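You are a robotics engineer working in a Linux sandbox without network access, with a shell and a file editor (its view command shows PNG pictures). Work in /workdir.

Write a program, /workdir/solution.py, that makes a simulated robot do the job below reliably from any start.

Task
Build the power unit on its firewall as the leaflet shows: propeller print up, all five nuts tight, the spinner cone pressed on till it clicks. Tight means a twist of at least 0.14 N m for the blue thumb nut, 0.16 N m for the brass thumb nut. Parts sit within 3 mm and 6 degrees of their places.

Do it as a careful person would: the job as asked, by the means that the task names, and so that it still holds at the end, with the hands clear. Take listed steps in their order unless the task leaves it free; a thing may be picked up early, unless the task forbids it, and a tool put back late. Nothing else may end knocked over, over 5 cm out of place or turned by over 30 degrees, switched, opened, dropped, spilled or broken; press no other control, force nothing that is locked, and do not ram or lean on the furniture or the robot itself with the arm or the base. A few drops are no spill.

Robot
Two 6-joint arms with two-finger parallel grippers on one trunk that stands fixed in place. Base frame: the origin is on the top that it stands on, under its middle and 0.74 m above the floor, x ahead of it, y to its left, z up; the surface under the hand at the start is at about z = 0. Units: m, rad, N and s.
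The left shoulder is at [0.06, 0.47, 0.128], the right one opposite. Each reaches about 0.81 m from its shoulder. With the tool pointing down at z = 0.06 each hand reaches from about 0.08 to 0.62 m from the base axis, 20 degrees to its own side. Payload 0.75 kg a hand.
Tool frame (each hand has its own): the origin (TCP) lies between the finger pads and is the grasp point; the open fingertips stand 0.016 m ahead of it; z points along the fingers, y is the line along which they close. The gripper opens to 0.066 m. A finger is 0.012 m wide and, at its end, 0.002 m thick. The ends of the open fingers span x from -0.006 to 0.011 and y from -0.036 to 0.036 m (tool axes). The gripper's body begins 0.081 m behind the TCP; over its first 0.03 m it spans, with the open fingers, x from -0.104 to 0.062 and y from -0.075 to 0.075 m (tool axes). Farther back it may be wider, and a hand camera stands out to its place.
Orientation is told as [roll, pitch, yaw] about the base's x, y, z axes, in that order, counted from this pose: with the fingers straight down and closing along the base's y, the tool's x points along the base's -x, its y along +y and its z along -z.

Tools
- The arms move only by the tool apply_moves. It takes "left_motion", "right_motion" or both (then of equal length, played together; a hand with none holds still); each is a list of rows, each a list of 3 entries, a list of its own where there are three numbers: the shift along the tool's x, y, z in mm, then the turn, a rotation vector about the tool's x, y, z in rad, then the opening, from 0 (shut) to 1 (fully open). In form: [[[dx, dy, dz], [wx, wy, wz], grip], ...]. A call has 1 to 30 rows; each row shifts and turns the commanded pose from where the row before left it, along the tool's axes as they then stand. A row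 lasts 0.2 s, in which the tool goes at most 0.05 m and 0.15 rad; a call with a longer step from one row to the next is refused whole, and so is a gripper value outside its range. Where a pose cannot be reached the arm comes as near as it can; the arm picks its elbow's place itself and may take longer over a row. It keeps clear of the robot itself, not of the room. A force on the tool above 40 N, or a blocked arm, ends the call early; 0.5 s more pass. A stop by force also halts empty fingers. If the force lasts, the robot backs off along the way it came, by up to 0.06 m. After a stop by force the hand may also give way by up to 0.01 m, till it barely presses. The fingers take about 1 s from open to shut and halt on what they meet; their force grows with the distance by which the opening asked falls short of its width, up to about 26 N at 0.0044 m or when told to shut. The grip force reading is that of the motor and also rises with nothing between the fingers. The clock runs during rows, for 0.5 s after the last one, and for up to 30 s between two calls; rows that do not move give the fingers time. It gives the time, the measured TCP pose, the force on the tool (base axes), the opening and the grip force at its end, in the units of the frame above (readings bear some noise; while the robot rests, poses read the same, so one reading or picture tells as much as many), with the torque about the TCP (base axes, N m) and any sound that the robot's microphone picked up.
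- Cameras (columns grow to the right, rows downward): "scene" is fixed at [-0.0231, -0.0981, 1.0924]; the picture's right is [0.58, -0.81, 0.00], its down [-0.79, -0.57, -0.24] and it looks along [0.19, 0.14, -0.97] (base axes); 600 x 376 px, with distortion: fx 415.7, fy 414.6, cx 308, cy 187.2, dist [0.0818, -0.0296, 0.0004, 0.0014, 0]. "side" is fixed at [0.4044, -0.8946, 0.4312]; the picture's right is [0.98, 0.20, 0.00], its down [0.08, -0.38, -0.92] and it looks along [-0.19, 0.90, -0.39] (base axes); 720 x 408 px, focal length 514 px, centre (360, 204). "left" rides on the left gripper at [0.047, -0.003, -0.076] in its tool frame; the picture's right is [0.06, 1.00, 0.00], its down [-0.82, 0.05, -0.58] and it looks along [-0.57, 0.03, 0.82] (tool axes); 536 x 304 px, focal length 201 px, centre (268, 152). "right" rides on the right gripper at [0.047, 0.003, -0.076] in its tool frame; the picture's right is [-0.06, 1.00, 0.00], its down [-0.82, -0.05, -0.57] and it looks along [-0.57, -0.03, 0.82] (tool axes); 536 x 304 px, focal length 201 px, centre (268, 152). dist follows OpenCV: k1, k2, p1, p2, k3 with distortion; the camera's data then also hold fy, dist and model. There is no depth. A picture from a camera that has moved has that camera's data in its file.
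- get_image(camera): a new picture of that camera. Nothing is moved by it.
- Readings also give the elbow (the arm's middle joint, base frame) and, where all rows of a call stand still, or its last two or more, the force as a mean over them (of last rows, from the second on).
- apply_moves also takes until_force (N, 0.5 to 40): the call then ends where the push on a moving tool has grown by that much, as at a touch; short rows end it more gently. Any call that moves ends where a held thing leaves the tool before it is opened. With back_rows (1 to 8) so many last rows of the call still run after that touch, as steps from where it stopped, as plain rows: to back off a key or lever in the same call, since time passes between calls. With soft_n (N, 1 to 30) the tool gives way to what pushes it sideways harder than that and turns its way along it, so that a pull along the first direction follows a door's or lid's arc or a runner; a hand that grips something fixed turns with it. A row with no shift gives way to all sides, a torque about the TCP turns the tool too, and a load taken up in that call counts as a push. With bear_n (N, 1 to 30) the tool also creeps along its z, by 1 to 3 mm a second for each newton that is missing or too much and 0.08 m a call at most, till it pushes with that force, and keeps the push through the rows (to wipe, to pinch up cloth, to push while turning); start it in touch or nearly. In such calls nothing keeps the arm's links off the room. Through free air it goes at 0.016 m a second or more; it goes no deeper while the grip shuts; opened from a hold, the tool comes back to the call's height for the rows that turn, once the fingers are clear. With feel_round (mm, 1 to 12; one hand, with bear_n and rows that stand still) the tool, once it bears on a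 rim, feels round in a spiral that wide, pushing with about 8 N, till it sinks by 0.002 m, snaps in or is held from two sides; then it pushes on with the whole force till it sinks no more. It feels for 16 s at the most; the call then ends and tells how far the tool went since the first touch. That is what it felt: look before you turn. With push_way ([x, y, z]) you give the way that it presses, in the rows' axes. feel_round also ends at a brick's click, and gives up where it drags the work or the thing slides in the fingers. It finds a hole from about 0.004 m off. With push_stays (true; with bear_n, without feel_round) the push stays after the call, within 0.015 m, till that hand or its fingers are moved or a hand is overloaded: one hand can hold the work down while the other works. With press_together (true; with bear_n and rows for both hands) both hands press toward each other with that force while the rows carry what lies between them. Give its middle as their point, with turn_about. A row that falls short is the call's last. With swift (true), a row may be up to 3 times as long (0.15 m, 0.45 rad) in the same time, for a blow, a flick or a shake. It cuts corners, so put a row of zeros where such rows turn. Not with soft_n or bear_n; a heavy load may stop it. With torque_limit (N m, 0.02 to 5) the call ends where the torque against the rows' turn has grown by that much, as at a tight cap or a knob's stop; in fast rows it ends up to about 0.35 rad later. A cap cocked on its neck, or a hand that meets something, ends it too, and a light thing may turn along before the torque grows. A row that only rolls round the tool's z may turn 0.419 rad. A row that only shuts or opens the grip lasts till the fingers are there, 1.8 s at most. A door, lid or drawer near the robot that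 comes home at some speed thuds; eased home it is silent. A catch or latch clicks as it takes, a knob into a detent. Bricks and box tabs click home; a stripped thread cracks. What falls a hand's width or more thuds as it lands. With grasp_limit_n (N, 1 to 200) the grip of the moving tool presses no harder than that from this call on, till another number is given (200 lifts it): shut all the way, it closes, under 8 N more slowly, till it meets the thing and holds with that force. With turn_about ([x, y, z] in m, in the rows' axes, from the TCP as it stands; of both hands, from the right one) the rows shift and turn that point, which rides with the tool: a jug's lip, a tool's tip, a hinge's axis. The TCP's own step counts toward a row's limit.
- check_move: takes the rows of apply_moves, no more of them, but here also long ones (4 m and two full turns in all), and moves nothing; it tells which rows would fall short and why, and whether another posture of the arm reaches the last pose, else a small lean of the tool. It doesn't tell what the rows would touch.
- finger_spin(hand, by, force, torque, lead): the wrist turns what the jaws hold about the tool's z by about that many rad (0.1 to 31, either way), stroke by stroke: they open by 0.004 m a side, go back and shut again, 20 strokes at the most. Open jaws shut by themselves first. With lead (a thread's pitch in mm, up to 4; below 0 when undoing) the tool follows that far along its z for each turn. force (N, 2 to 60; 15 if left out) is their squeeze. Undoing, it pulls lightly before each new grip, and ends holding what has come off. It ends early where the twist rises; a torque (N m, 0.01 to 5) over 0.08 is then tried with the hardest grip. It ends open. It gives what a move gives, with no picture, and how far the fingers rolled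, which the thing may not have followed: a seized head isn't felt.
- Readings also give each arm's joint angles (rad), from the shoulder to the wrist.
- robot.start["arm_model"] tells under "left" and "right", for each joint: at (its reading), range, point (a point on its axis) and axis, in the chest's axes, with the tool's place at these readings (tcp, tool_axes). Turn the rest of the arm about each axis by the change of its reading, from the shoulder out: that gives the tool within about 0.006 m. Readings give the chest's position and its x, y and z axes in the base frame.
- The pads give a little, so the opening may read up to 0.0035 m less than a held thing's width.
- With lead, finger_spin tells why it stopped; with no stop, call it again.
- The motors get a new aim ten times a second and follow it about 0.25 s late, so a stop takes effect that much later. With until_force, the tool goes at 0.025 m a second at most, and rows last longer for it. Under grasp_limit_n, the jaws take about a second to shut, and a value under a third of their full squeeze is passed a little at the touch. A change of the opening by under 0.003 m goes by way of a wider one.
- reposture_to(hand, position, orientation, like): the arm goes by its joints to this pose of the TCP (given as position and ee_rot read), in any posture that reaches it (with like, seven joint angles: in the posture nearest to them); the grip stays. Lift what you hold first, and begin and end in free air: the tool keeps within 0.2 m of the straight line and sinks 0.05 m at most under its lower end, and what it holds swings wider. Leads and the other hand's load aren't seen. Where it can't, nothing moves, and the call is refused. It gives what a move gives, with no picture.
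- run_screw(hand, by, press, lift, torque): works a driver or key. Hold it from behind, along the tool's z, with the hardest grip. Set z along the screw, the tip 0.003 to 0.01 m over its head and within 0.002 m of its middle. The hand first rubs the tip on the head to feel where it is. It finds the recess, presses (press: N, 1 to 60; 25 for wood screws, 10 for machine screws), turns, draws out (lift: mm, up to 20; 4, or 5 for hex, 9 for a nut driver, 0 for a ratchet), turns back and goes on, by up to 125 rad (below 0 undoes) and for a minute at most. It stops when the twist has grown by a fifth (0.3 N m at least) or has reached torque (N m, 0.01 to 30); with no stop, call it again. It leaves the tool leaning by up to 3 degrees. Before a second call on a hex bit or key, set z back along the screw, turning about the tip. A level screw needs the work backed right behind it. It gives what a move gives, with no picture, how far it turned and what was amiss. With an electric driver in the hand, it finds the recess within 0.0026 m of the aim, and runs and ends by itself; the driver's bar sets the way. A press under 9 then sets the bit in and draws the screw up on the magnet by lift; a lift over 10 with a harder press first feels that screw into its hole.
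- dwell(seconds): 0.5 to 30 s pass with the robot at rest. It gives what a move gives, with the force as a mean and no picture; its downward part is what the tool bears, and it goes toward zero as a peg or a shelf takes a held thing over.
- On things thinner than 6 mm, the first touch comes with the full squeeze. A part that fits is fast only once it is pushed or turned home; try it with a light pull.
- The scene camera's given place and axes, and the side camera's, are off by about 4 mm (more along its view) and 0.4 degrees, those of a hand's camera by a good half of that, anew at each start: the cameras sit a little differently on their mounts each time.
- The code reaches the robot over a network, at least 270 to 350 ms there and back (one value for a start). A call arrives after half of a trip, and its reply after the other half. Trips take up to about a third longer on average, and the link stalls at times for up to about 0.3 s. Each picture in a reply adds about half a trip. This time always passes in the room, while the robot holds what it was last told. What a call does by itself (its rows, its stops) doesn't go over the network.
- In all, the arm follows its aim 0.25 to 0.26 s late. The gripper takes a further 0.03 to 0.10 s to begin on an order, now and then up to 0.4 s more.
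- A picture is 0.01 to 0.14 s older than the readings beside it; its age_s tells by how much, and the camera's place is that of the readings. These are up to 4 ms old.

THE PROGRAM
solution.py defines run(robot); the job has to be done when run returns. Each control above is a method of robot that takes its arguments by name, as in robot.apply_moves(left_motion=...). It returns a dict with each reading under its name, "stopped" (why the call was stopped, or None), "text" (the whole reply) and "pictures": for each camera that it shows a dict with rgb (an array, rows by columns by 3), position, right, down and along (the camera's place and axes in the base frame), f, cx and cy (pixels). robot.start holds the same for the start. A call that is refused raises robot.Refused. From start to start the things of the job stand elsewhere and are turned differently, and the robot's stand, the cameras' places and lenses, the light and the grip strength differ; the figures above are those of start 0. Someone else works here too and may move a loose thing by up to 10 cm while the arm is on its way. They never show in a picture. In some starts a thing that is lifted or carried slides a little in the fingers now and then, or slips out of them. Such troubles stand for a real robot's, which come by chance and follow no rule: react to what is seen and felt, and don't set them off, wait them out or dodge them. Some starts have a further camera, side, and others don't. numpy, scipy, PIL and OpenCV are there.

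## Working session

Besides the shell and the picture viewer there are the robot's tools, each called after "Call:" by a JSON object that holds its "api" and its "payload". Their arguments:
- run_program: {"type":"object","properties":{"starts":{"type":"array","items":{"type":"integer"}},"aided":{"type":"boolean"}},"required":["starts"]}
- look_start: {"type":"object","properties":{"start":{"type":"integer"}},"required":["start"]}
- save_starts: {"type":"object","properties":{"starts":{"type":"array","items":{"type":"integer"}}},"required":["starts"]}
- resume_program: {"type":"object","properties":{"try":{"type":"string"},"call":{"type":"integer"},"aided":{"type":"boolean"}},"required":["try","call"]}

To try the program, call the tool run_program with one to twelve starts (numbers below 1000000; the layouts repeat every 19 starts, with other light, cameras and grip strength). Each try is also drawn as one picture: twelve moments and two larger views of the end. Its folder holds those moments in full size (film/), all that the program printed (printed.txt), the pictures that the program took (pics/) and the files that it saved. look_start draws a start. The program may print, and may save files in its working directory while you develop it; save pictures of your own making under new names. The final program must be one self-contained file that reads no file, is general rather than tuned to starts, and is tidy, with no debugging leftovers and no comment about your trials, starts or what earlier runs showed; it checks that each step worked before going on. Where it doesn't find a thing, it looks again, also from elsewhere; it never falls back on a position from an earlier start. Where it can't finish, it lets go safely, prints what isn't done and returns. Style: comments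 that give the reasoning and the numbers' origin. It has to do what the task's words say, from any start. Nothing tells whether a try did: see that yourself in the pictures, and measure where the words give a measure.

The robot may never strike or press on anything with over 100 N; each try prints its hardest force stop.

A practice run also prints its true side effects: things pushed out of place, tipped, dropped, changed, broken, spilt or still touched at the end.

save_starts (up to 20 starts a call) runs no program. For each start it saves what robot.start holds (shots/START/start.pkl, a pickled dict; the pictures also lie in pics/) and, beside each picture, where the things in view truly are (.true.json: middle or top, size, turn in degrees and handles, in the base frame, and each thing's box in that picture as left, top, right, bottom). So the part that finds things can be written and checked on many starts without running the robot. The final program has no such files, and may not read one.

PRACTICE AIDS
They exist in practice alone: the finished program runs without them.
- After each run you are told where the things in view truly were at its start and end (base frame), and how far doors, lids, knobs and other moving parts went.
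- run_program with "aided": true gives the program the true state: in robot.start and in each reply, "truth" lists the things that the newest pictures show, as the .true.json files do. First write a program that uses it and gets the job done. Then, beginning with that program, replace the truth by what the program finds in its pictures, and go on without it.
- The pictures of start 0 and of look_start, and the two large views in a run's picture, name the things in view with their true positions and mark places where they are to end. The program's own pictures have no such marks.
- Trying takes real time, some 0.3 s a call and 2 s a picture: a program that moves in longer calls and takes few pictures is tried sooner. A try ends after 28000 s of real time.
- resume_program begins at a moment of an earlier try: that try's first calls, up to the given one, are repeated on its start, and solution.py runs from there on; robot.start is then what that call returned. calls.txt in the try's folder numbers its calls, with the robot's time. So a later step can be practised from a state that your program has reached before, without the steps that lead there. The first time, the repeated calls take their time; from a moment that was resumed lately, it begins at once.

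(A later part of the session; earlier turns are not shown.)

View /workdir/runs/027_start225/film.png

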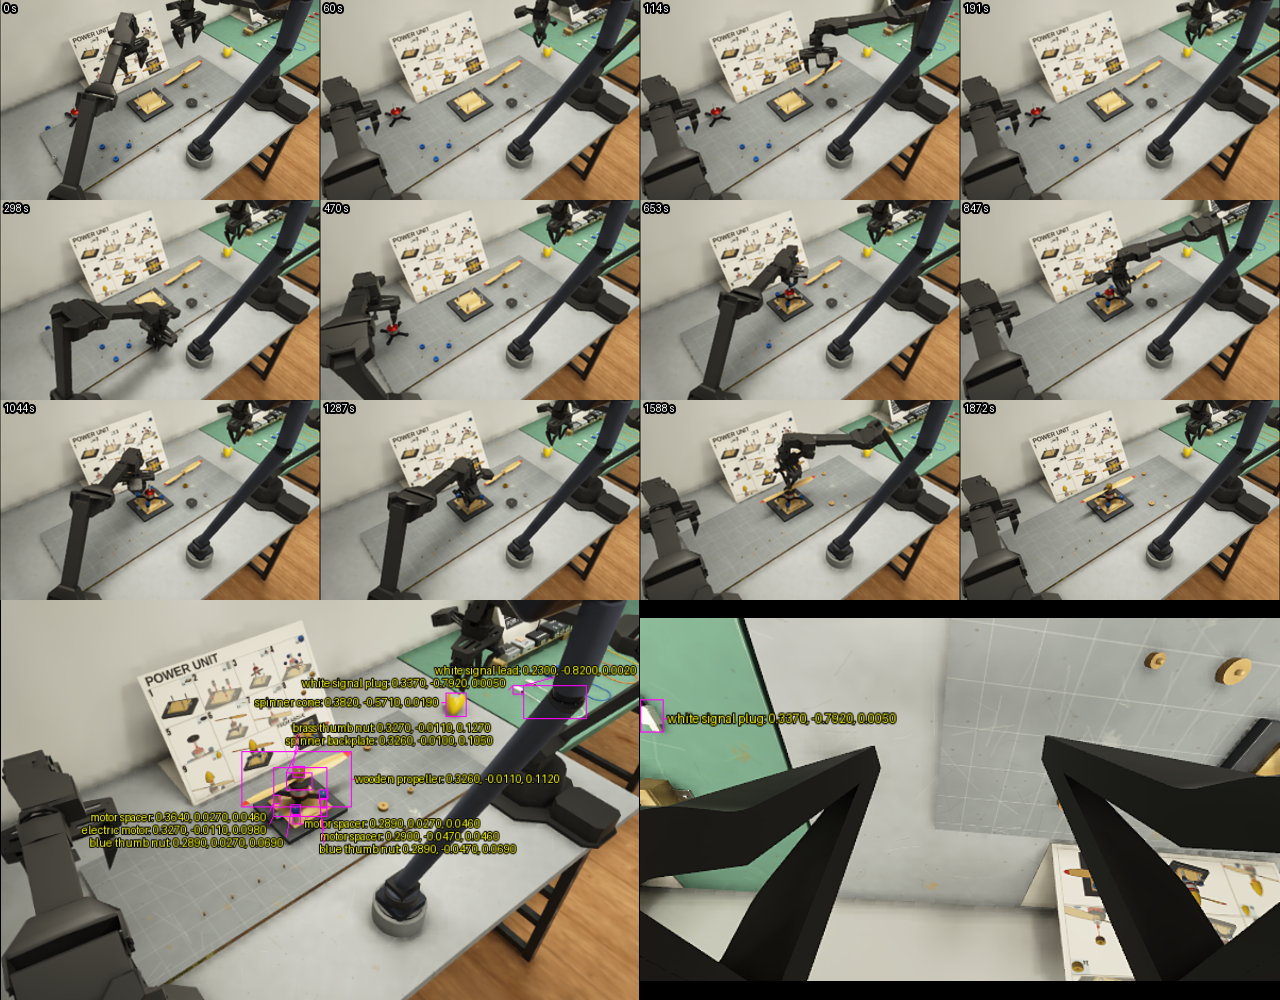

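```bash
cd /workdir && ls runs/027_start225 && ls runs/027_start225/pics | wc -l && cat dev/un.py && cat src/f_parts.py
```

```text
calls.txt
film
film.png
pics
printed.txt
solution.py
384
# views of an unaided try, rebuilt from its pictures
from lv import *
import json,os
def rebuild(run,start,upto=None):
    st=pickle.load(open('/workdir/shots/%d/start.pkl'%start,'rb')); nxt=[None]
    class R:
        start=st
        @staticmethod
        def get_image(camera): return {'pictures':{camera:nxt[0]}}
    c=Cell(R); V=[]
    for f in sorted(glob.glob('/workdir/runs/%s/pics/*.png'%run),key=lambda f:int(os.path.basename(f).split('_')[0]))[:upto]:
        n,side=os.path.basename(f)[:-4].split('_')
        if int(n)==0: continue
        pic=json.load(open(f[:-4]+'.json')); pic['rgb']=cv2.imread(f)[...,::-1]; nxt[0]=pic
        a=c.arms[side=='right']; M=camera_pose(pic)@inverse(a.cal.mount)
        out,sign=bearing(apply(M,WRIST)-a.chain.points[1]),a.chain.axes[0,2]
        a.q=a.chain.solve(M,np.array([sign*out,0.2,1.5,0,1.4,wrap(yaw_of(M)-out)*-sign])); a.opening=OPEN
        v=c.look(a); v.n=int(n); v.side=side; V.append(v)
        if len(V)==12: c.fixed=fixed_solids(c.arms)
    return st,c,V
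# ------------------------------------------------------------------------------------------------
# The parts. Each has its frame at the middle of its foot, with z along its hole; sizes are in mm.
# In a picture a part is a few convex pieces, whose outlines show as steps in one feature image.
# ------------------------------------------------------------------------------------------------
# step: inside less outside, for a plain edge (signed unless either is set; 0 for a piece that only
# hides others). face: 0 for a body; 1 or -1 for a mark that shows from above its top or below its
# foot; GLINT for the bright streak along a metal part that lies on its side.
Piece = namedtuple("Piece", "points feature step face either hole", defaults=(0, False, False))
GLINT = 2
# A patch that gives a part away: above this level in a feature, so many mm^2 large, so high up.
Clue = namedtuple("Clue", "feature level least most height")


def lathe(*profile, at=(0, 0), n=24):
    return MM * (np.vstack([ring(radius, z, n) for radius, z in profile]) + [*at, 0])


def ball_ring(count, radius, z, size):
    return MM * np.c_[ring(radius, z, count), np.full(count, size)]


def holes(radius, top):
    return [Piece(lathe((radius, z), n=16), "light", -0.4, face, hole=True) for z, face in ((top, 1), (0, -1))]


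@dataclass(eq=False)
class Kind:
    name: str
    count: int
    pieces: list
    clues: list
    balls: np.ndarray        # its bulk, for keeping clear of it
    pinch: float             # how high above its foot the fingers hold it
    width: float             # its width there
    symmetry: int = 0        # it looks the same so many times in a turn; 0 if round
    resting: tuple = ()      # the tilts (degrees), other than upright, in which it lies on a level floor
    leaning: tuple = ()      # about those in which it leans on something, such as the board's edge
    reversible: bool = False
    weight: float = 0.0      # N, where it matters to the arm
    taper: float = 0.0       # how much narrower it may be where the fingers hold it after a slide

    def __post_init__(self):
        self.points = np.vstack([piece.points for piece in self.pieces])
        self.radius, self.height = length(self.points[:, :2]).max(), self.points[:, 2].max()
        self.middle = pose(self.height / 2 * EZ)

    @cached_property
    def on_pin(self):
        """The same with a stud or the shaft in its hole, which then doesn't look black."""
        return replace(self, pieces=[piece for piece in self.pieces if not piece.hole])


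def _spacer():
    pieces = [Piece(lathe((6.5, 0), (6.5, 25)), "light", 0.15, either=True), *holes(2.3, 25)]
    pieces += [Piece(lathe((6.5, z)), "light", 0.15, face, True) for z, face in ((25, 1), (0, -1))]
    pieces += [Piece(lathe((2, 0), (2, 25), n=8), "light", 0.3, GLINT)]
    balls = [ball_ring(1, 0, z, 7.5) for z in (5, 12.5, 20)]
    return Kind("spacer", 4, pieces, [Clue("pit", 0.45, 4, 70, 25), Clue("gleam", 0.3, 30, 250, 10)],
                np.vstack(balls), 0.015, 0.013, resting=(90,), reversible=True)


def _nut(name, count, radius, collar, hole, feature, step):
    # Coloured edges show about 0.4 mm inside their true place.
    pieces = [Piece(lathe((radius - 0.5, 3.8), (radius - 0.5, 11.7)), feature, step), *holes(hole, 11.7),
              Piece(lathe((collar, 0), (collar, 3.8)), feature, step)]
    pieces += [Piece(lathe((r, z)), "light", 0.2, face, True)
               for r, z, face in ((radius - 0.2, 11.7, 1), (radius - 0.2, 3.8, -1), (collar, 0, -1))]
    return Kind(name, count, pieces, [Clue(feature, step, 0.8 * radius ** 2, 9 * radius ** 2, 8)],
                ball_ring(8, radius - 5, 6.5, 6), 0.008, 2 * radius * MM, resting=(90, 180), leaning=(40, 140))


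def _motor():
    pieces = [Piece(lathe((20.5, 32.6), (20.5, 34.8), (12, 43)), "red", 0.25, 1),
              Piece(lathe((20.5, 4), (20.5, 33)), "light", 0), Piece(lathe((4, 43), (4, 78), n=8), "light", 0)]
    pieces += [Piece(lathe((8, 0), (8, 3.2), at=xy / MM, n=16), "light", -0.2) for xy in STUDS]
    bar = MM * np.array([[x, y, z] for x in (-52, 52) for y in (-6.1, 6.1) for z in (0, 3.2)])
    pieces += [Piece(bar @ turn(side * np.pi / 4 * EZ), "light", -0.2) for side in (1, -1)]
    arms = [placed(pose(R=turn(np.pi / 4 * EZ)), ball_ring(4, radius, 0, 8)) for radius in (28, 40, 53)]
    balls = [ball_ring(6, 9, 22, 13), ball_ring(1, 0, 33, 14)] + [ball_ring(1, 0, z, 5) for z in (50, 58, 66, 74)]
    return Kind("motor", 1, pieces, [Clue("red", 0.35, 400, 3000, 35)], np.vstack(arms + balls), 0.026, 0.042, 4,
                leaning=(12,), weight=2.3)


def _disc(name, radius, thickness, step, either, clues):
    balls = [ball_ring(int(r), r, thickness - 4, 4) for r in np.arange(radius - 3, 4, -7)]
    pieces = [Piece(lathe((radius, 0), (radius, thickness), n=36), "light", step, either=either)]
    return Kind(name, 1, pieces, clues, np.vstack(balls), thickness / 2 * MM, 2 * radius * MM,
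                leaning=(15,), reversible=True)


def _propeller():
    # Along a blade: the distance from the hub, the half width, and how far the twist lifts one edge.
    blade = np.array([[11, 6.7, 1], [30, 9.9, 2.6], [50, 12.7, 2.6], [75, 13.9, 1.7], [105, 12, 1.2],
                      [124, 8.9, 1], [135, 4.6, 1], [141, 0.5, 0]])
    edges = MM * np.array([[x, side * y, 5.5 + side * lift] for x, y, lift in blade for side in (1, -1)])
    pieces = [Piece(edges * [side, side, 1], "blue", -0.08) for side in (1, -1)]
    pieces += [Piece(lathe((11.3, 0), (11.3, 11)), "blue", -0.08), *holes(3.7, 11)]
    x = np.arange(-135, 136, 9)
    balls = MM * np.c_[x, 0 * x, np.full(len(x), 5.5), np.interp(abs(x), *blade.T[:2]).clip(8)]
    return Kind("propeller", 1, pieces, [Clue("yellow", 0.08, 3000, 8000, 6)], balls, 0.006, 0.022, 2, leaning=(8,))


def _cone():
    profile = [(24.4, 0), (23.5, 12), (21.6, 22), (18.7, 30), (15.3, 38), (11.2, 45), (6.7, 51), (1.5, 54)]
    # A slot for the blades, 24 wide and 12 high, runs through its foot along x and leaves two skirts.
    skirt = MM * np.array([[r * np.sin(a), r * np.cos(a), z] for r, z in profile[:2]
                           for a in np.linspace(-1, 1, 9) * np.arccos(12 / r)])
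    pieces = [Piece(lathe(*profile[1:]), "yellow", 0.25)]
    pieces += [Piece(skirt * [1, side, 1], "yellow", 0.25) for side in (1, -1)]
    balls = [ball_ring(10, 18, 7, 8), ball_ring(1, 0, 20, 23), ball_ring(1, 0, 44, 13)]
    return Kind("cone", 1, pieces, [Clue("yellow", 0.45, 900, 4500, 22)], np.vstack(balls), 0.016, 0.048, 2,
                resting=(118,), leaning=(20,), taper=0.005)


SPACER, MOTOR, PROPELLER, CONE = _spacer(), _motor(), _propeller(), _cone()
BLUE_NUT = _nut("blue nut", 4, 10, 6.5, 2.2, "blue", 0.2)
BRASS_NUT = _nut("brass nut", 1, 12.5, 7.8, 3.8, "yellow", 0.14)
BACKPLATE = _disc("backplate", 25.5, 4, -0.2, False, [Clue("dark", 0.15, 1200, 3200, 3)])
WASHER = _disc("washer", 11, 3, 0.12, True, [Clue("gleam", 0.15, 60, 500, 3), Clue("pit", 0.2, 15, 120, 3)])
KINDS = [MOTOR, CONE, PROPELLER, BLUE_NUT, BACKPLATE, BRASS_NUT, WASHER, SPACER]      # the plainest to see first


@dataclass(eq=False)
class Part:
    kind: Kind
    pose: np.ndarray = None      # None while its place is unknown
    fitted: bool = False         # it sits in its place in the unit

    @property
    def middle(self):
        return apply(self.pose, self.kind.middle[:3, 3])

    @property
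    def balls(self):
        return np.zeros((0, 4)) if self.pose is None else placed(self.pose, self.kind.balls)


def outline(kind, P, view):
    """Where the part's edges would show at the pose P. For each piece that shows: the piece, points
    along its outline (part frame), their pixels, and the outward normals there."""
    eye = apply(inverse(P), view.C[:3, 3])
    hulls = []
    for piece in kind.pieces:
        faces_camera = piece.face * (unit(eye - piece.points[0])[2] - 0.3 * piece.face) >= 0
        if abs(P[2, 2]) < 0.5 if piece.face == GLINT else faces_camera:
            uv = view.project(apply(P, piece.points))
            order = cv2.convexHull(uv.astype(np.float32), returnPoints=False).ravel()
            order = np.r_[order, order[0]]
            sides = np.diff(uv[order], axis=0)
            hulls.append((piece, piece.points[order], uv[order], unit(sides[:, ::-1] * [1, -1]), length(sides)))
    for piece, points, uv, normals, sides in hulls:
        if piece.step and len(sides) > 2:
            ends = np.r_[0, np.cumsum(sides)]
            count = int(np.clip(ends[-1] / 2.5, 12, 60))
            i, t = np.divmod(np.interp((np.arange(count) + 0.5) / count * ends[-1], ends, np.arange(len(ends))), 1)
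            i = i.astype(int)
            points = points[i] + t[:, None] * (points[i + 1] - points[i])
            at, normals = view.project(apply(P, points)), normals[i]
            keep = view.shows(at + 1.5 * normals) & view.shows(at - 1.5 * normals)
            for other, _, corners, out, _ in hulls:
                if other is not piece and other.face == piece.face == 0:
                    keep &= ((at + normals) @ out.T - (corners[:-1] * out).sum(1)).max(1) > 0
            if keep.any():
                yield piece, points[keep], at[keep], normals[keep]


# merit: edge points found less a share of those missed; shares: the share found, for each view that
# has the part in sight.
Fit = namedtuple("Fit", "pose merit shares")


def fit_part(kind, prior, cov, views, reaches=(0.004, 0.002, 0, 0), guess=None, halo=0.001):
    """Fits a part to the edges in the views, given a prior pose with the covariance of the shift and
    turn of its middle. Edges are sought within each of the reaches (m) in turn, 1.5 px at least.
    Its outline may show too large or small by about halo (px), which mustn't be taken for distance."""
    start, firmness = prior @ kind.middle, np.diag(np.r_[np.zeros(6), halo ** -2])
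    firmness[:6, :6] = np.linalg.inv(cov)
    M, swell = start if guess is None else guess @ kind.middle, 0.0
    for reach in reaches:
        P = M @ inverse(kind.middle)
        rows, merit, shares = [np.zeros((0, 10))], 0.0, []
        for view in views:
            span = max(1.5, reach * view.f / length(M[:3, 3] - view.C[:3, 3]))
            offsets = np.arange(-np.ceil(span) - 1.5, np.ceil(span) + 1.6, 0.5)
            found = []
            for piece, points, uv, normals in outline(kind, P, view):
                swells = np.full(len(uv), float(piece.face == 0))
                grid = uv[:, None] + (offsets + swell * swells[:, None])[..., None] * normals[:, None]
                profiles = sample(view.features[piece.feature], grid)
                steps = (profiles[:, :-4] - profiles[:, 4:]) / piece.step
                steps = (abs(steps) if piece.either else steps) / (1 + (offsets[2:-2] / span) ** 2 / 4)
                error, height = peaks(steps, offsets[2:-2])
                strength = np.clip(height, 0, 1)
                world = apply(P, points)
                local = (world - view.C[:3, 3]) @ view.C[:3, :3]
                slope = np.c_[normals, -(normals * local[:, :2]).sum(1) / local[:, 2]] * view.f / local[:, 2:]
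                slope = slope @ view.C[:3, :3].T       # pixels across the edge per metre of shift
                rows.append(np.c_[slope, np.cross(world - M[:3, 3], slope), swells,
                                  error, strength ** 2, np.full(len(uv), span)])
                found.append(strength * np.exp(-error ** 2))
            found = np.concatenate(found + [[]])
            if len(found) >= 10:
                merit += max((found - 0.3).sum(), 0)
                shares.append(found.mean())
        J, (error, weight, span) = np.vstack(rows)[:, :7], np.vstack(rows)[:, 7:].T
        step = np.zeros(7)
        for _ in range(3):
            # 1 px of noise a point, as neighbours err alike, and next to no say for those far off.
            W = weight / (1 + ((J @ step - error) / (0.7 * span)) ** 2) ** 2
            H = J.T @ (J * W[:, None]) + firmness
            step = np.linalg.solve(H, J.T @ (W * error) - firmness @ np.r_[difference(M, start), swell])
        M, swell = nudged(M, step[:6]), swell + step[6]
    return Fit(M @ inverse(kind.middle), merit, np.array(shares))


def tilt_of(P):
    return np.arccos(np.clip(P[2, 2], -1, 1))


def on_floor(kind, xy, R, floor):
    """The pose in which a part with the axes R has its middle over xy and touches a level floor."""
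    return pose(np.r_[xy[:2] - (R @ kind.middle[:3, 3])[:2], floor - (kind.points @ R[2]).min()], R)


LEVEL = np.diag([0.01, 0.01, 0.00012, 0.2 * DEG, 0.2 * DEG, 0.5]) ** 2     # of a part that stands flat
LOOSE = np.diag([0.01, 0.01, 0.004, 0.3, 0.3, 0.5]) ** 2


def best_fit(kind, guesses, views):
    """The best fit from several (pose, covariance). Only the likeliest few are seen through."""
    wide = min(0.004 + 0.15 * kind.radius, 0.012)
    rough = [(fit_part(kind, P, cov, views, (wide, wide / 2, 0.002)), P, cov) for P, cov in guesses]
    rough.sort(key=lambda item: -item[0].merit)
    return max((fit_part(kind, P, cov, views, (0.003, 0.002, 0, 0), fit.pose) for fit, P, cov in rough[:3]),
               key=lambda fit: fit.merit)


def streak(P, view):
    """How much brighter than its sides and ends the glint along a lying spacer is (log of the light)."""
    side = unit(np.cross(P[:3, 2], P[:3, 3] - view.C[:3, 3]))
    line = apply(P, np.outer(np.r_[-6, 3:23:3, 31] * MM, EZ))
    light = sample(view.features["light"], view.project(line + np.arange(-9, 10)[:, None, None] * MM * side))
    along, beyond = light[:, 1:-1], light[5:-5, [0, -1]].max(1)
    over_sides = np.median(along[5:-5] - np.maximum(along[:-10], along[10:]), axis=1)
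    return np.minimum(over_sides, along[5:-5].mean(1) - beyond).max()


def print_shows(P, view):
    """Whether the word on the propeller's hub is on top. It runs along the blades, 7 mm to one side of
    the hole, and dims the wood by 0.1 to 0.3 (log of the light); bare wood varies by 0.03."""
    x, y = np.meshgrid(np.arange(-4, 4.1, 0.5), np.arange(4.6, 10.1, 0.45))
    grids = np.array([np.dstack([x, side * y, np.full(x.shape, 11)]) for side in (1, -1)])
    across = sample(view.features["light"], view.project(apply(P, MM * grids))).mean(2)
    return (np.minimum(across[:, :-6], across[:, 6:]) - across[:, 3:-3]).max() > 0.05


def recognise(kind, xy, views):
    """How a part of this kind lies near xy, if there is one. It counts as lying on the level unless
    leaning explains the pictures clearly better."""
    floors = set(floor_at(np.r_[xy[:2], 0] + np.vstack([ring(0, 0, 1), ring(0.009, 0, 8)])))
    steps = int(kind.radius / 0.009) + 3
    spins = [turn(2 * np.pi / kind.symmetry * k / steps * EZ) for k in range(steps)] if kind.symmetry else [np.eye(3)]

    def attitudes(tilt):
        circle = 180 if kind.reversible and tilt == 90 else 360
        ways = [0] if tilt == 180 else range(0, circle, 30 if kind.reversible else 45)
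        return [turn(way * DEG * EZ) @ turn(tilt * DEG * EY) @ R for way in ways for R in spins[::2]]

    def rolling(R):
        spin, on_its_side = np.r_[0, 0, 0, 0.5 * R[:, 2]], abs(R[2, 2]) < 0.9
        return LEVEL + np.outer(spin, spin) + np.diag([0, 0, 0.0004, DEG, DEG, 0]) ** 2 * on_its_side

    best = best_fit(kind, [(on_floor(kind, xy, R, z), LEVEL) for z in floors for R in spins], views)
    if kind.resting:
        other = best_fit(kind, [(on_floor(kind, xy, R, z), rolling(R)) for z in floors
                                for tilt in kind.resting for R in attitudes(tilt)], views)
        best = max(best, other, key=lambda fit: fit.merit)
    # A thin disc shows its tilt too poorly for that, unless there is a ledge under it to lean on.
    ledge = np.ptp(floor_at(np.r_[xy[:2], 0] + ring(kind.radius + 0.003, 0, 12))) > 0
    if kind.leaning and REST_TOP not in floors and (ledge or kind.height > 0.005):
        other = best_fit(kind, [(best.pose, LOOSE)] + [(on_floor(kind, xy, R, min(floors)), LOOSE)
                                                       for tilt in kind.leaning for R in attitudes(tilt)], views)
        if other.merit > 1.1 * best.merit + 2 and other.pose[:3, 2] @ best.pose[:3, 2] < np.cos(4 * DEG):
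            best = other
    if kind is SPACER and abs(best.pose[2, 2]) < 0.5 and views:
        # Its sides mirror the table and hardly show, which the glint makes up for.
        best = best._replace(shares=best.shares + np.clip(np.mean([streak(best.pose, view) for view in views]), 0, 0.3))
    return best


SURE = 0.58      # parts that are there show 0.6 to 0.95 of their edges; other things 0.5 at most


def sureness(fit):
    """The share of its edges found in the better half of the views; others may be blocked."""
    return np.sort(fit.shares)[len(fit.shares) // 2 - (len(fit.shares) == 2):].mean() if len(fit.shares) else 0.0


def clue_places(kind, views):
    """Places at which the views show a clue to this kind of part, the most steadily seen first."""
    places = []
    for view in views:
        for clue in kind.clues:
            mask = (view.features[clue.feature] > clue.level) & (view.hidden == 0)
            _, _, stats, middles = cv2.connectedComponentsWithStats(mask.astype(np.uint8))
            points = view.on_plane(middles[1:], clue.height * MM)
            for floor in (BOARD_TOP, BASE_TOP, PLY_TOP):
                higher = view.on_plane(middles[1:], floor + clue.height * MM)
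                points = np.where(floor_at(higher)[:, None] >= floor, higher, points)
            sight = points - view.C[:3, 3]
            depth = sight @ view.C[:3, 2]
            area = stats[1:, 4] * (depth / view.f / MM) ** 2 * depth / length(sight)
            keep = (area > clue.least) & (area < clue.most) & (length(sight) < 0.42) & (unit(sight)[:, 2] < -0.5)
            places += list(points[keep & in_work_area(points), :2])
    places, groups = np.array(places).reshape(-1, 2), []
    near = length(places[:, None] - places) < 0.005 + 0.3 * kind.radius
    while near.any():
        group = near[near.sum(1).argmax()].copy()
        groups.append(np.r_[np.median(places[group], axis=0), BOARD_TOP, group.sum()])
        near[group], near[:, group] = False, False
    groups = np.array(groups).reshape(-1, 4)
    chances = sum(view.shows(view.project(groups[:, :3])) & (length(groups[:, :3] - view.C[:3, 3]) < 0.42)
                  for view in views)
    return [group[:2] for group in groups[np.argsort(-groups[:, 3] / (chances + 2))]]


def best_views(views, point, count=4):
    """The views that have a point in plain sight: near ones first, and from different sides."""
    def cost(view):
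        sight = point - view.C[:3, 3]
        return length(sight) * (2 + unit(sight)[2] + sum(max(unit(sight) @ way - 0.85, 0) * 3 for way in ways))

    left = [view for view in views if (point - view.C[:3, 3]) @ view.C[:3, 2] > 0.03
            and length(point - view.C[:3, 3]) < 0.45 and view.shows(view.project(point + ring(0.004, 0, 4)), 4).all()]
    chosen, ways = [], []
    while left and len(chosen) < count:
        chosen.append(min(left, key=cost))
        left.remove(chosen[-1])
        ways.append(unit(point - chosen[-1].C[:3, 3]))
    return chosen
```

Call:
{"api": "save_starts", "payload": {"starts": [225,232]}}

```text
shots/225: start.pkl, pics/000_scene.true.json, pics/000_right.true.json, pics/000_left.true.json, pics/000_side.true.json
shots/232: start.pkl, pics/000_scene.true.json, pics/000_right.true.json, pics/000_left.true.json, pics/000_side.true.json
```

```bash
cd /workdir && cat src/b_dims.py src/e_room.py; ls runs | tr '\n' ' '
```

```text
# ------------------------------------------------------------------------------------------------
# Dimensions (m) of the hand and the kit, measured in calibrated hand-camera pictures.
# ------------------------------------------------------------------------------------------------
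OPEN = 0.066
TIP = np.array([0.003, 0, 0.016])            # the middle of the fingers' ends in the tool frame
PINCH = np.array([0.0025, 0, 0.012])         # where they hold a part
WRIST = np.array([0, 0, -0.2])               # where the wrist's three axes meet
BOARD_MIDDLE, BOARD_HALF, BOARD_TOP = np.array([-0.0198, 0.00055]), np.array([0.165, 0.44]), 0.012
WORK_AREA = np.array([[-0.44, -0.63], [0.22, 0.62]])         # the table before the leaflet
GRID = 0.0501                                # the board's ruling, centred on the board
BASE_HALF, BASE_TOP = np.array([0.07, 0.08]), 0.028
PLY_HALF, PLY_TOP = 0.052, 0.034
STUDS = 0.0372 * np.array([[1, 1], [1, -1], [-1, -1], [-1, 1]])
STUD_TOP, SHAFT_TOP = 0.075, 0.137
# The board's three wooden rests (backplate, washer, propeller) and its four bare pegs.
RESTS, REST_TOP = BOARD_MIDDLE + np.array([[-0.09, -0.15], [-0.09, -0.235], [0.09, -0.26]]), 0.022
PEGS = BOARD_MIDDLE + np.array([[-0.09, y] for y in (0.12, 0.18, 0.24, 0.3)])


def finger_points(width, side):
    """Points on the outline of the finger on the tool's +y (side 1) or -y, at an opening."""
    # Along z: the two x edges, how far the inner face stands back from the tip's, the thickness.
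    table = np.array([[-68, -27, 27, 7, 21], [-50, -25, 25, 5.5, 20], [-30, -18, 19, 4, 16],
                      [-15, -13, 15, 2.5, 10.5], [0, -7.5, 11, 1.2, 4.5], [16, -2, 8.5, 0, 1.5]])
    z = np.r_[-68:-20:10, -19:17:5]
    low, high, back, thick = (np.interp(z, table[:, 0], column) for column in table.T[1:])
    return MM * np.vstack([np.c_[x, side * (width / 2 / MM + y), z]
                           for x in (low, (low + high) / 2, high) for y in (back, back + thick)])


def _body_points():
    """Points on the rest of the hand: the box in front, its stalk, the rail, the camera, the motor."""
    boxes = [(-120, -60, 26, -148, -88), (-60, -35, 14, -135, -108), (-27, 27, 76, -112, -68),
             (30, 63, 9, -100, -70), (-38, 38, 32, -225, -112)]
    points = []
    for x0, x1, y, z0, z1 in boxes:
        grid = np.stack(np.meshgrid(*[np.linspace(a, b, int((b - a) / 22) + 2)
                                      for a, b in ((x0, x1), (-y, y), (z0, z1))]), -1).reshape(-1, 3)
        points.append(grid[((grid == [x0, -y, z0]) | (grid == [x1, y, z1])).any(1)])
    points = np.vstack(points)
    return MM * points[points[:, 2] < np.interp(points[:, 0], [-120, -93], [-110, -87]) + 100 * (points[:, 0] > -90)]


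BODY = _body_points()


def in_work_area(points):
    return ((points[:, :2] > WORK_AREA[0]) & (points[:, :2] < WORK_AREA[1])).all(1)


def floor_at(p):
    """The height of the bare table, board, rest or stand under the points."""
    xy = np.asarray(p)[..., :2]
    return np.select([(abs(xy) < PLY_HALF).all(-1), (abs(xy) < BASE_HALF).all(-1),
                      (length(xy[..., None, :] - RESTS) < 0.006).any(-1),
                      (abs(xy - BOARD_MIDDLE) < BOARD_HALF).all(-1)], [PLY_TOP, BASE_TOP, REST_TOP, BOARD_TOP], 0.0)


# ------------------------------------------------------------------------------------------------
# Keeping clear. A solid is a row: the middle and the half sides of an upright box, a radius that is
# added round it sideways, and a padding added all round. That covers boxes, posts and balls.
# ------------------------------------------------------------------------------------------------
def box(low, high):
    return np.r_[np.add(low, high) / 2, np.subtract(high, low) / 2, 0, 0]


def post(xy, radius, top, padding=0.0):
    return np.r_[xy[:2], top / 2, 0, 0, top / 2, radius, padding]


def ball_solids(balls):
    return np.c_[balls[:, :3], np.zeros((len(balls), 4)), balls[:, 3]]


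# A loose part may be moved unseen, so the hands travel above the tallest: the motor ends at 0.09 m.
HIGH = 0.1
CLUTTER = box((-1, -1, 0), (1, 1, HIGH - 0.017))


FLOORS = 4       # the first so many solids: the table, the board, the stand's base and the firewall


def fixed_solids(arms):
    solids = [box((-1, -1, -0.1), (1, 1, 0)),
              box((*(BOARD_MIDDLE - BOARD_HALF), 0), (*(BOARD_MIDDLE + BOARD_HALF), BOARD_TOP)),
              box((*-BASE_HALF, 0), (*BASE_HALF, BASE_TOP)),
              box((-PLY_HALF, -PLY_HALF, 0), (PLY_HALF, PLY_HALF, PLY_TOP))]
    solids += [box((0.36, -1, 0), (1, 1, 1)), box((-1, 0.635, 0), (1, 1, 1))]               # the walls
    solids += [post((0, side * 0.056), 0.012, 0.044) for side in (1, -1)]                   # the clamps
    solids += [post(xy, 0.003, STUD_TOP) for xy in STUDS] + [post(xy, 0.003, 0.029) for xy in PEGS]
    solids += [post(xy, radius, top) for xy in RESTS for radius, top in ((0.009, REST_TOP), (0.003, 0.034))]
    # The leaflet leans back by 28 degrees; it may stand some centimetres to either side.
    solids += [box((0.165 + 0.53 * z, -0.28, z), (0.4, 0.28, z + 0.03)) for z in np.arange(0, 0.28, 0.03)]
    return np.vstack(solids + [own_solids(arms, 0.25)])


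def own_solids(arms, share=1.0):
    """The arms' feet and the mast, with a share of the room that the robot keeps from them. The mast
    leans back by 16 degrees, so all that lies behind it counts as part of it."""
    mast = arms[0].cal.foot()[:3, 3]
    behind = post(mast - 0.22 * EX, 0.025, 0.7, 0.02) + np.r_[0, 0, 0, 0.2, 0, 0, 0, 0]
    solids = [post(mast, 0.045, 0.04, 0.012), post(mast, 0.028, 0.1, 0.02), behind]
    for arm in arms:
        solids += [post(arm.shoulder, 0.068, 0.155, 0.031), post(arm.shoulder, 0.098, 0.018, 0.02)]
    return np.array(solids) * np.r_[np.ones(7), share]


def clearance(balls, solids):
    """The least gap between any of the balls (x, y, z, radius) and any of the solids."""
    def gaps(points, solids):
        out = np.maximum(abs(points[:, None] - solids[:, :3]) - solids[:, 3:6], 0)
        return np.hypot(np.maximum(np.hypot(out[..., 0], out[..., 1]) - solids[:, 6], 0), out[..., 2]) - solids[:, 7]
    low, high = balls[:, :3].min(0), balls[:, :3].max(0)
    near = (abs(solids[:, :3] - (low + high) / 2) < (high - low) / 2 + solids[:, 3:6] + 0.06 + balls[:, 3].max()
            + solids[:, 6:].sum(1, keepdims=True)).all(1)
    return (gaps(balls[:, :3], solids[near]) - balls[:, 3:]).min(initial=0.06)


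def hand_balls(width, load=np.zeros((0, 4))):
    """The hand and its load as balls in the tool frame. Their radii are the margin that the hand's
    pose calls for: 1.5 mm at the fingertips, and 2.5 degrees about them."""
    points = np.vstack([finger_points(width, 1), finger_points(width, -1), BODY])
    return np.vstack([np.c_[points, 0.0015 + 0.044 * length(points - TIP)], load])


def placed(M, balls):
    return np.c_[apply(M, balls[:, :3]), balls[:, 3]]


def body_clearance(arm, q, balls, solids):
    """The gap at the joints q of the arm's links, and of its hand to the robot itself, which the robot
    judges by its uncalibrated readings. The upper arm ends in a corner 0.06 m behind the elbow."""
    M, points, axes = arm.chain.links(q)
    corner = points[1] + turn(-0.2 * axes[1]) @ (points[2] - points[1])
    links = np.c_[[corner, points[2], points[3], (points[3] + points[4]) / 2, points[4]], np.full(5, 0.04)]
    foot = arm.cal.foot()
    return min(clearance(placed(foot @ M, balls), arm.keep_out), clearance(placed(foot, links), solids))


def arm_clearance(arm, q, balls, solids):
    return min(clearance(placed(arm.cal.tool(q), balls), solids), body_clearance(arm, q, balls, solids))


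def route(arm, goal, balls, solids):
    """Joint angles to run through on the way to goal: the lowest way that keeps clear, so that
    what is carried has not far to fall. Both ends may lie nearer to things than the rest."""
    def lifted(q, z):
        M = arm.cal.tool(q)
        inward = unit((arm.shoulder - M[:3, 3]) * [1, 1, 0])
        for share in (0, 0.5, -0.5, 1, -1, 2):
            up = arm.joints(pose(max(z - M[2, 3], 0) * (EZ + share * inward)) @ M, q)
            if up is not None and arm_clearance(arm, up, balls, solids) > min(ends):
                return up
        return q

    def worst(knots):
        """By how much the way falls short of the wanted gap; an overlap counts fivefold."""
        stations = np.concatenate([np.linspace(a, b, int(abs(b - a) @ REACH_PER_JOINT / 0.02) + 2)[1:]
                                   for a, b in zip([arm.q] + knots, knots)])
        from_ends = [np.maximum(0, abs(stations - end) @ REACH_PER_JOINT - 0.02) for end in (arm.q, goal)]
        wanted = np.minimum(0.015, np.minimum(ends[0] + 0.1 * from_ends[0], ends[1] + 0.1 * from_ends[1]))
        least = 0.0
        for q, want in zip(stations, wanted):
            gap = arm_clearance(arm, q, balls, solids)
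            least = min(least, gap - want + 4 * min(gap - min(want, 0), 0))
            if least < best[0]:
                break
        return least

    ends = [min(arm_clearance(arm, q, balls, solids), 0.01) - 0.002 for q in (arm.q, goal)]
    lowest = min(arm.cal.tool(q)[2, 3] for q in (arm.q, goal))
    ways = [lambda: [goal]] + [lambda z=z: [lifted(arm.q, z), lifted(goal, z), goal]
                               for z in np.arange(lowest + 0.03, 0.3, 0.035)]
    # Failing those, the arm draws in to a middling posture, and swings and rolls there.
    ways.append(lambda: [lifted(arm.q, 0.2)] + [np.r_[q[0], -0.25, 1.7, 0, 1.75, q[5]] for q in (arm.q, goal)]
                + [lifted(goal, 0.2), goal])
    # The last resort is a detour by some posture between the ends, drawn at random.
    draws = (arm.q + goal) / 2 + np.random.default_rng(0).normal(size=(60, 6)) * [0.3, 0.3, 0.3, 0.4, 0.3, 0.6]
    detours = [lambda q=q: [lifted(arm.q, 0.17), q, lifted(goal, 0.17), goal] for q in draws if arm.steady(q)]
    best = -np.inf, None
    for way in ways + detours:
        if best[0] >= (0 if way in ways else -0.005):
            break
        knots = way()
        best = max(best, (worst(knots), knots), key=lambda pair: pair[0])
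    if best[0] < -0.025:
        raise NoWay(f"no clear way for the {arm.side} arm")
    return best[1]


REACH_PER_JOINT = np.array([0.45, 0.45, 0.35, 0.2, 0.2, 0.12])      # the hand's travel per radian, about


def strain(q):
    """A cost for postures in which the arm is imprecise or has little room left."""
    return (6 * max(0.8 - q[2], 0) + 2 * max(q[2] - 2.2, 0) + 2 * max(0.7 - q[4], 0) + 2 * max(q[4] - 2, 0)
            + 0.3 * abs(q[3]) + 0.1 * abs(q[5]) + 2 * max(abs(q[5]) - 2.6, 0))


def viewpoints(arm, point, solids, distance, elevation=58 * DEG):
    """Postures from which the camera sees the point between the open fingers, one for each side
    that allows it: (cost, the camera's bearing, joints)."""
    found, balls, all_solids = [], hand_balls(OPEN), np.vstack([solids, CLUTTER])
    for yaw in np.arange(0, 2 * np.pi, 30 * DEG):
        for extra, (farther, steeper, off_axis) in enumerate(
                [(0, 0, 32), (0, 0, 15), (0.03, 10, 38), (0.04, -12, 15), (0.07, 15, 38), (0.1, 0, 20)]):
            up = min(elevation + steeper * DEG, 85 * DEG)
            M = hand_pose(np.zeros(3), yaw, np.pi / 2 - up - off_axis * DEG)
            sight = np.sin(up) * EZ - np.cos(up) * heading(yaw)
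            M[:3, 3] = point + (distance + farther) * sight - M[:3, :3] @ arm.cal.eye()[:3, 3]
            M = raised(M, max(HIGH - apply(M, TIP)[2], 0))
            q = arm.joints(M)
            if q is not None and arm_clearance(arm, q, balls, all_solids) > 0.008:
                line = point + np.outer(np.arange(0.03, 0.2, 0.015), sight)
                blocked = clearance(np.c_[line, np.zeros(len(line))], solids) < 0.004
                found.append((0.35 * extra + 0.5 * strain(q) + 2 * blocked, yaw, q))
                break
    return found


002_start0 003_start0 003_start11 003_start3 003_start8 004_start0 004_start5 005_start1 005_start20 005_start39 006_start1 006_start20 006_start39 006_start58 007_start3 007_start8 008_start3 008_start8 009_start3 010_start3 010_start8 011_start8 012_start8 013_start19 013_start21 013_start22 013_start23 013_start24 013_start25 013_start26 013_start27 013_start28 013_start29 013_start30 013_start31 014_start20 014_start32 014_start33 014_start34 014_start35 014_start36 014_start37 015_start76 015_start77 015_start80 015_start81 015_start82 015_start85 015_start86 015_start88 015_start89 015_start90 015_start91 015_start92 016_start88 017_start88 018_start100 018_start102 018_start103 018_start106 018_start107 018_start108 018_start112 018_start113 018_start95 018_start97 018_start98 018_start99 019_start107 020_start115 020_start117 020_start119 020_start120 020_start121 020_start123 020_start124 020_start128 020_start129 020_start130 020_start134 020_start140 021_start200 021_start201 021_start202 021_start203 021_start204 021_start205 021_start206 021_start207 021_start208 021_start209 021_start210 021_start211 022_start117 022_start130 022_start134 022_start140 022_start203 022_start205 023_start130 023_start134 023_start140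 023_start205 024_start134 025_start212 025_start213 025_start214 025_start215 025_start216 025_start217 025_start218 025_start219 025_start220 025_start221 025_start222 025_start224 027_start224 027_start225 027_start226 027_start227 027_start228 027_start229 027_start230 027_start231 027_start232 027_start233 027_start234 027_start243 
```

```bash
cd /workdir && cat src/h_plan.py; ls shots | tr '\n' ' '; cat dev/lv.py
```

```text
# ------------------------------------------------------------------------------------------------
# Planning a carry: which arm takes a part, from which side and at what lean, and where it goes.
# The hand always comes down and goes up straight, with its fingers closing along a level line.
# ------------------------------------------------------------------------------------------------
# A tool pose in which the fingers take or leave a part, and the joints high above it.
Stance = namedtuple("Stance", "cost M high")
# hold: the tool in the part's frame; goal: the part's pose where it is left.
Carry = namedtuple("Carry", "cost arm hold pick put goal")
YAWS = np.arange(24) * 15 * DEG
LEANS = np.arange(-45, 61, 3.75) * DEG       # beyond these the hand's body would lie on the table
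NUT_GRIP = np.array([0, 0, PINCH[2]])        # a nut that is to be turned sits on the last joint's axis
NUT_PLAY = 0.005                             # any wider open, and rolling fingers would brush the motor
TOUCH = 0.0015                               # fingertips that must go lower than this are set on the floor


def spread(kind, leaving=False):
    """The opening with which the fingers come to a part, or leave it."""
    return min(kind.width + (0.012 if leaving else 0.018), OPEN)


def fingertips(kind, M):
    """How high the fingers' lowest points are above the floor when they hold a part."""
    tips = apply(M, np.vstack([finger_points(kind.width, side) for side in (1, -1)]))
    return (tips[:, 2] - floor_at(tips)).min()


def pinching(kind, P, yaw, lean):
    """The tool's pose that pinches a part, a little higher up if the fingertips would meet the floor."""
    M = hand_pose(apply(P, kind.pinch * EZ), yaw, lean) @ pose(-PINCH)
    return raised(M, np.clip(min(0.002, kind.height / 4) - fingertips(kind, M), 0, 0.004))


def pin_top(kind):
    return STUD_TOP if kind in (SPACER, MOTOR, BLUE_NUT) else SHAFT_TOP


class Planner:
    """Plans for one part among all the others. With slack, the fingers may come so much too near to
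    loose parts, and push them aside a little."""

    def __init__(self, cell, part, slack=0.0):
        self.arms, self.part, self.kind, self.slack = cell.arms, part, part.kind, slack
        self.solids = np.vstack([cell.fixed] + [ball_solids(other.balls - [0, 0, 0, 0 if other.fitted else slack])
                                                for other in cell.parts if other is not part])
        self.standing = self.solids[2:]      # all but the table and the board
        self.balls = [hand_balls(spread(part.kind, leaving)) for leaving in (False, True)]
        # A reversible part may stand on either end.
        self.ends = [part.pose] + [part.pose @ pose(self.kind.height * EZ, turn(np.pi * EX))] * self.kind.reversible

    def stance(self, arm, M, P, leaving, top=0.0):
        """None if the arm can't do M and the way up from it, till hand and part P are clear of top."""
        if not 0.17 < length(apply(M, WRIST) - arm.shoulder) < arm.span:
            return None
        balls = placed(M, self.balls[leaving])
        # The margin may shrink by 1 mm here, and vanish where the fingertips are meant to touch the floor.
        touching = fingertips(self.kind, M) < TOUCH
        if clearance(balls + [0, 0, 0.002 * touching, 0], self.solids) < -0.001 - self.slack / 3:
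            return None
        lowest = min((balls[:, 2] - balls[:, 3]).min(), apply(P, self.kind.points)[:, 2].min())
        rise = max(HIGH - lowest, top + 0.016 - P[2, 3], 0.02)
        q = arm.joints(M)
        high = None if q is None else arm.joints(raised(M, rise), q)
        if high is None:
            return None
        gap = min(clearance(balls + [0, 0, dz, 0], self.solids) for dz in (0.008, 0.03))
        gap = min(gap, body_clearance(arm, q, self.balls[leaving], self.solids),
                  arm_clearance(arm, high, self.balls[leaving], self.solids))
        if gap < -0.0005:
            return None
        return Stance(0.5 * (strain(q) + strain(high)) + 250 * max(0.006 - gap, 0), M, high)

    def direct(self, goal, most_lean):
        """The best carry that takes an upright part to its goal on a pin, or None."""
        kind, P, best = self.kind, min(self.ends, key=tilt_of), None
        if tilt_of(P) > 3 * DEG:
            return None
        # The propeller's blades and the cone's slots leave two sides to hold them by.
        yaws = [0, np.pi] if kind.symmetry == 2 else YAWS
        for lean in np.array([0, 6, -6, 12, -12, 18, -18, 24, -24, 30, -30, 36]) * DEG:
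            leaning = 4 * abs(lean)
            if abs(lean) > most_lean or best and best.cost < leaning + 0.2:
                break
            for arm in self.arms:
                ends = [(yaw, pinching(kind, goal, bearing(goal[:3, 0]) + yaw, lean)) for yaw in yaws]
                puts = [(yaw, put) for yaw, M in ends if (put := self.stance(arm, M, goal, True, pin_top(kind)))]
                for yaw in yaws if puts else ():
                    pick = self.stance(arm, pinching(kind, P, bearing(P[:3, 0]) + yaw, lean), P, False)
                    for other, put in puts if pick else ():
                        cost = leaning + pick.cost + 1.5 * put.cost
                        if abs(wrap((other - yaw) * kind.symmetry)) < 1e-6 and (not best or cost < best.cost):
                            turned = goal @ pose(R=turn((other - yaw) * EZ))
                            best = Carry(cost, arm, inverse(P) @ pick.M, pick, put, turned)
        return best

    def over_nut(self):
        """The arm and the stance for turning a nut on its thread: upright if at all possible. A hand that
        has to lean for reach must not lean over the motor, which its fingers would meet as they roll."""
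        def room(M):
            return min(clearance(placed(M @ pose(R=turn(angle * EZ)), balls), self.solids) for angle in YAWS)

        P, balls = self.part.pose, hand_balls(self.kind.width + NUT_PLAY)
        point = apply(P, self.kind.pinch * EZ)
        enough, cramped = room(hand_pose(point, 0) @ pose(-NUT_GRIP)) - 0.0012, []
        for lean in np.array([0, 2, 4, 5.5, 7, 9, 12]) * DEG:
            options = [(arm, stance) for arm in self.arms for yaw in YAWS
                       if (stance := self.stance(arm, hand_pose(point, yaw, lean) @ pose(-NUT_GRIP), P, True))]
            for arm, stance in sorted(options, key=lambda option: option[1].cost):
                if room(stance.M) > enough:
                    return arm, stance
            cramped += options
        if not cramped:
            raise Hopeless(f"no hand can stand over a {self.kind.name}")
        return max(cramped, key=lambda option: room(option[1].M))

    def spots(self, arm, taker):
        """Level places with room round them, the handiest for both arms first."""
        radius, places = min(self.kind.radius, 0.06), []
        for xy in np.mgrid[-0.3:0.13:0.025, -0.45:0.46:0.025].reshape(2, -1).T:
            floors = floor_at(np.r_[xy, 0] + ring(radius + 0.012, 0, 8))
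            far = np.array([length(xy - hand.shoulder[:2]) for hand in (arm, taker)])
            if np.ptp(floors) == 0 and floors[0] <= BOARD_TOP and far.max() < 0.66:
                gap = clearance(np.array([[*xy, floors[0] + z, radius] for z in (0.01, 0.07)]), self.standing)
                if gap > 0.012:
                    awkward = (np.maximum(far - [0.5, 0.48], 0) + np.maximum(0.27 - far, 0)).sum()
                    cost = 15 * awkward + 40 * max(0.045 - gap, 0) + length(xy - self.part.middle[:2])
                    places.append((cost, *xy, floors[0]))
        return [np.array(place[1:]) for place in sorted(places)[:30:3]]

    def picks(self, arm):
        """For each tilt that the part would have under an upright hand: the best way to take it."""
        best = {}
        for P in self.ends:
            axis = P[:3, 2]
            for yaw in YAWS + bearing(axis if tilt_of(P) % np.pi > 0.02 else P[:3, 0]):
                askew = abs(axis @ heading(yaw + np.pi / 2))
                along_blades = self.kind is not PROPELLER or abs(P[:3, 0] @ heading(yaw)) > 0.98
                for lean in LEANS[::2] if askew < 0.37 and along_blades else ():
                    M = pinching(self.kind, P, yaw, lean)
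                    pick = self.stance(arm, M, P, False)
                    if not pick and self.kind.height > 0.01 and 3 * DEG < tilt_of(P) < 177 * DEG:
                        pick = self.stance(arm, raised(M, 0.0025), P, False)      # clear of what it leans on
                    key = round(wrap(lean + np.arctan2(axis @ heading(yaw), axis[2])) / (7.5 * DEG))
                    if pick and (cost := pick.cost + 1.5 * abs(lean) + 8 * askew) < best.get(key, [np.inf])[0]:
                        best[key] = cost, arm, pick, inverse(P) @ pick.M
        return list(best.values())

    def righting(self, P):
        """The cost of taking the part, lying at P, with the hand leaning far towards its top."""
        stances = [self.stance(arm, pinching(self.kind, P, bearing(P[:3, 2]) + yaw, lean * DEG), P, False)
                   for arm in self.arms for yaw, lean in ((np.pi, 37.5), (0, -37.5))]
        return min([6] + [stance.cost / 2 for stance in stances if stance])

    def aside(self, goal, picks=None):
        """The best carry that stands the part upright on a free spot, from where the arm that is best
        placed for the goal can take it. If it can't be turned that far, it is left lying there.
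        Picks are given for a part that is in the fingers already, and must be put down in any case."""
        kind, options = self.kind, []
        taker = min(self.arms, key=lambda arm: length(goal[:3, 3] - arm.shoulder))
        # It falls upright while its pinched point is over its foot; half of that angle is used.
        foot = length(kind.points[kind.points[:, 2] < 0.001, :2]).max()
        tolerance = 0.55 * np.arctan2(foot, max(kind.pinch, kind.radius / 2))
        for cost, arm, pick, hold in picks or sum(map(self.picks, self.arms), []):
            for lean in LEANS:
                tilt = tilt_of(hand_pose(np.zeros(3), 0, lean) @ inverse(hold))
                rest = min([0, *kind.resting], key=lambda rest: abs(tilt - rest * DEG))
                off = abs(tilt - rest * DEG)
                if picks or off < (8 * DEG if rest else tolerance):
                    options.append((cost + 1.5 * abs(lean) + 2 * off / tolerance + rest / 12 + 0.5 * (arm is not taker),
                                    arm, pick, hold, lean, rest))
        spots = {arm: self.spots(arm, taker) or self.spots(arm, arm) for arm in self.arms}
        best, refused = None, set()
        for cost, arm, pick, hold, lean, rest in sorted(options, key=lambda option: option[0])[:200]:
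            if best and best.cost < cost + 0.6:
                break
            before = best
            for rank, spot in enumerate(() if (arm, lean) in refused else spots[arm]):
                for yaw in YAWS[::2]:
                    P = on_floor(kind, spot, hand_pose(spot, yaw, lean)[:3, :3] @ hold[:3, :3].T, spot[2])
                    # Fingers that reach below a thin part's foot meet the floor first.
                    P = raised(P, max(0.0008 - fingertips(kind, P @ hold), 0))
                    put = self.stance(arm, P @ hold, P, True)
                    total = cost + put.cost + 0.1 * rank if put else np.inf
                    better = total < (best.cost if best else np.inf)
                    if better and clearance(placed(P, kind.balls), self.standing) > 0.008:
                        total += self.righting(P) if rest else 0
                        best = best if best and best.cost < total else Carry(total, arm, hold, pick, put, P)
                if best is not before and rank >= 1 and (not rest or best.cost < cost + 4):
                    break
            if best is None and abs(lean) > 30 * DEG:
                refused.add((arm, lean))
        return best


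0 1 10 11 12 13 14 15 16 17 18 2 224 225 232 3 4 5 6 7 8 9 import sys; sys.path.insert(0,'/workdir/dev'); sys.path.insert(0,'/workdir')
from core import *
from mont import mont
import pickle
np.set_printoptions(precision=2,suppress=True,linewidth=220)
def views(run):
    st,LOG=pickle.load(open('/workdir/runs/'+run+'/log.pkl','rb'))
    out=[]
    for n,k,o in LOG:
        if n=='view':
            if 'png' in o['pic']: o['pic']['rgb']=cv2.imdecode(o['pic']['png'],1)
            v=View(o['pic'],o['C']); v.hide_fingers(o['tool'],o['opening']); v.truth=o.get('truth'); v.ok=o.get('ok'); v.__dict__.update(tag=o.get('tag',''),side=k,tool=o['tool'],opening=o['opening'],n=o.get('n'),other=o.get('other')); out.append(v)
    return st,out
def bgr(v): return np.ascontiguousarray(v.rgb[...,::-1].astype(np.uint8))
def crop(v,p,half,size=240,gain=1):
    uv=v.project(np.array(p,float)); s=size/(2*half*v.f/max(((np.array(p)-v.C[:3,3])@v.C[:3,2]),0.02))
    A=np.array([[s,0,size/2-s*uv[0]],[0,s,size/2-s*uv[1]]])
    im=cv2.warpAffine(np.clip(bgr(v)*float(gain),0,255).astype(np.uint8),A,(size,size),flags=cv2.INTER_CUBIC)
    return im,A
def truths(st,name):
    s=[t for t in st['truth'] if 'stand' in t['name']][0]
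    return [(np.array(t['centre'])-np.r_[s['centre'][:2],0],t) for t in st['truth'] if name in t['name']]
def ortho(v,T,a,b,c,ra,rb,s,step,gain=1.2,flip=False):
    A,B=np.meshgrid(np.arange(ra[0],ra[1],1/s),np.arange(rb[0],rb[1],1/s))
    if flip: B=B[::-1]
    P=np.zeros(A.shape+(3,)); P[...,a]=A*MM; P[...,b]=B*MM; P[...,3-a-b]=c*MM
    uv=v.project(apply(T,P)).astype(np.float32)
    im=np.clip(cv2.remap(v.rgb,uv,None,cv2.INTER_CUBIC)[...,::-1]*gain,0,255).astype(np.uint8).copy(); o=im.copy()
    for x in range(int(np.ceil(ra[0]/step))*step,ra[1],step):
        cv2.line(o,(int((x-ra[0])*s),0),(int((x-ra[0])*s),2000),(255,0,255) if x==0 else (0,200,0),1)
        for i in (im,o): cv2.putText(i,str(x),(int((x-ra[0])*s)+2,12),0,0.4,(255,0,0))
    for x in range(int(np.ceil(rb[0]/step))*step,rb[1],step):
        y=int((x-rb[0])*s); y=im.shape[0]-1-y if flip else y
        cv2.line(o,(0,y),(2000,y),(255,0,255) if x==0 else (0,200,0),1)
        for i in (im,o): cv2.putText(i,str(x),(2,y-2),0,0.4,(255,0,0))
    return cv2.addWeighted(im,0.6,o,0.4,0)
def side(v,p,*a,**k):
    return ortho(v,pose(p,turn((bearing(p-v.C[:3,3])-np.pi/2)*EZ)),0,2,0,*a,flip=True,**k)

import glob
def runs(p): return sorted(r.split('/')[-1] for r in glob.glob('/workdir/runs/'+p+'*'))
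def seen(st,v,name):
    s=[t for t in st['truth'] if 'stand' in t['name']][0]
    return [(np.array(t['centre'])-np.r_[s['centre'][:2],0],t) for t in v.truth if name in t['name']]
def cell_for(st):
    class R: start=st
    c=Cell(R); s=[t for t in st['truth'] if 'stand' in t['name']][0]['centre']
    for a in c.arms: a.cal.x[6:8]=-np.array(s[:2])
    c.fixed=fixed_solids(c.arms)
    for a in c.arms: a.keep_out=own_solids(c.arms)
    return c
ALL=lambda: runs('013')+runs('014')
NAME={SPACER:'spacer',MOTOR:'electric',BLUE_NUT:'blue',BACKPLATE:'backplate',PROPELLER:'wooden',WASHER:'washer',BRASS_NUT:'brass',CONE:'cone'}
KN={v:k for k,v in NAME.items()}
def overlay(v,kind,P,half=None,size=200,text=''):
    im,A=crop(v,apply(P,kind.middle[:3,3]),half or max(kind.radius,kind.height/2)*1.6,size)
    for piece,pts,uv,n in outline(kind,P,v):
        for p in (uv@A[:,:2].T+A[:,2]): cv2.circle(im,(int(p[0]*16),int(p[1]*16)),12,(0,255,0) if piece.face==0 else (255,0,255),-1,cv2.LINE_AA,4)
    cv2.putText(im,text,(2,12),0,0.4,(0,0,255)); return im
def closeups(st,V,kind):
    for i,v in enumerate(V[:-1]):
        if NAME[kind] in v.tag and v.tag.endswith('0') and V[i+1].tag.endswith('1'):
            c=seen(st,V[i+1],NAME[kind])
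            if c: yield [v,V[i+1]],min(c,key=lambda c:length(v.project(c[0])-[268,90])+length(V[i+1].project(c[0])-[268,90]))
```

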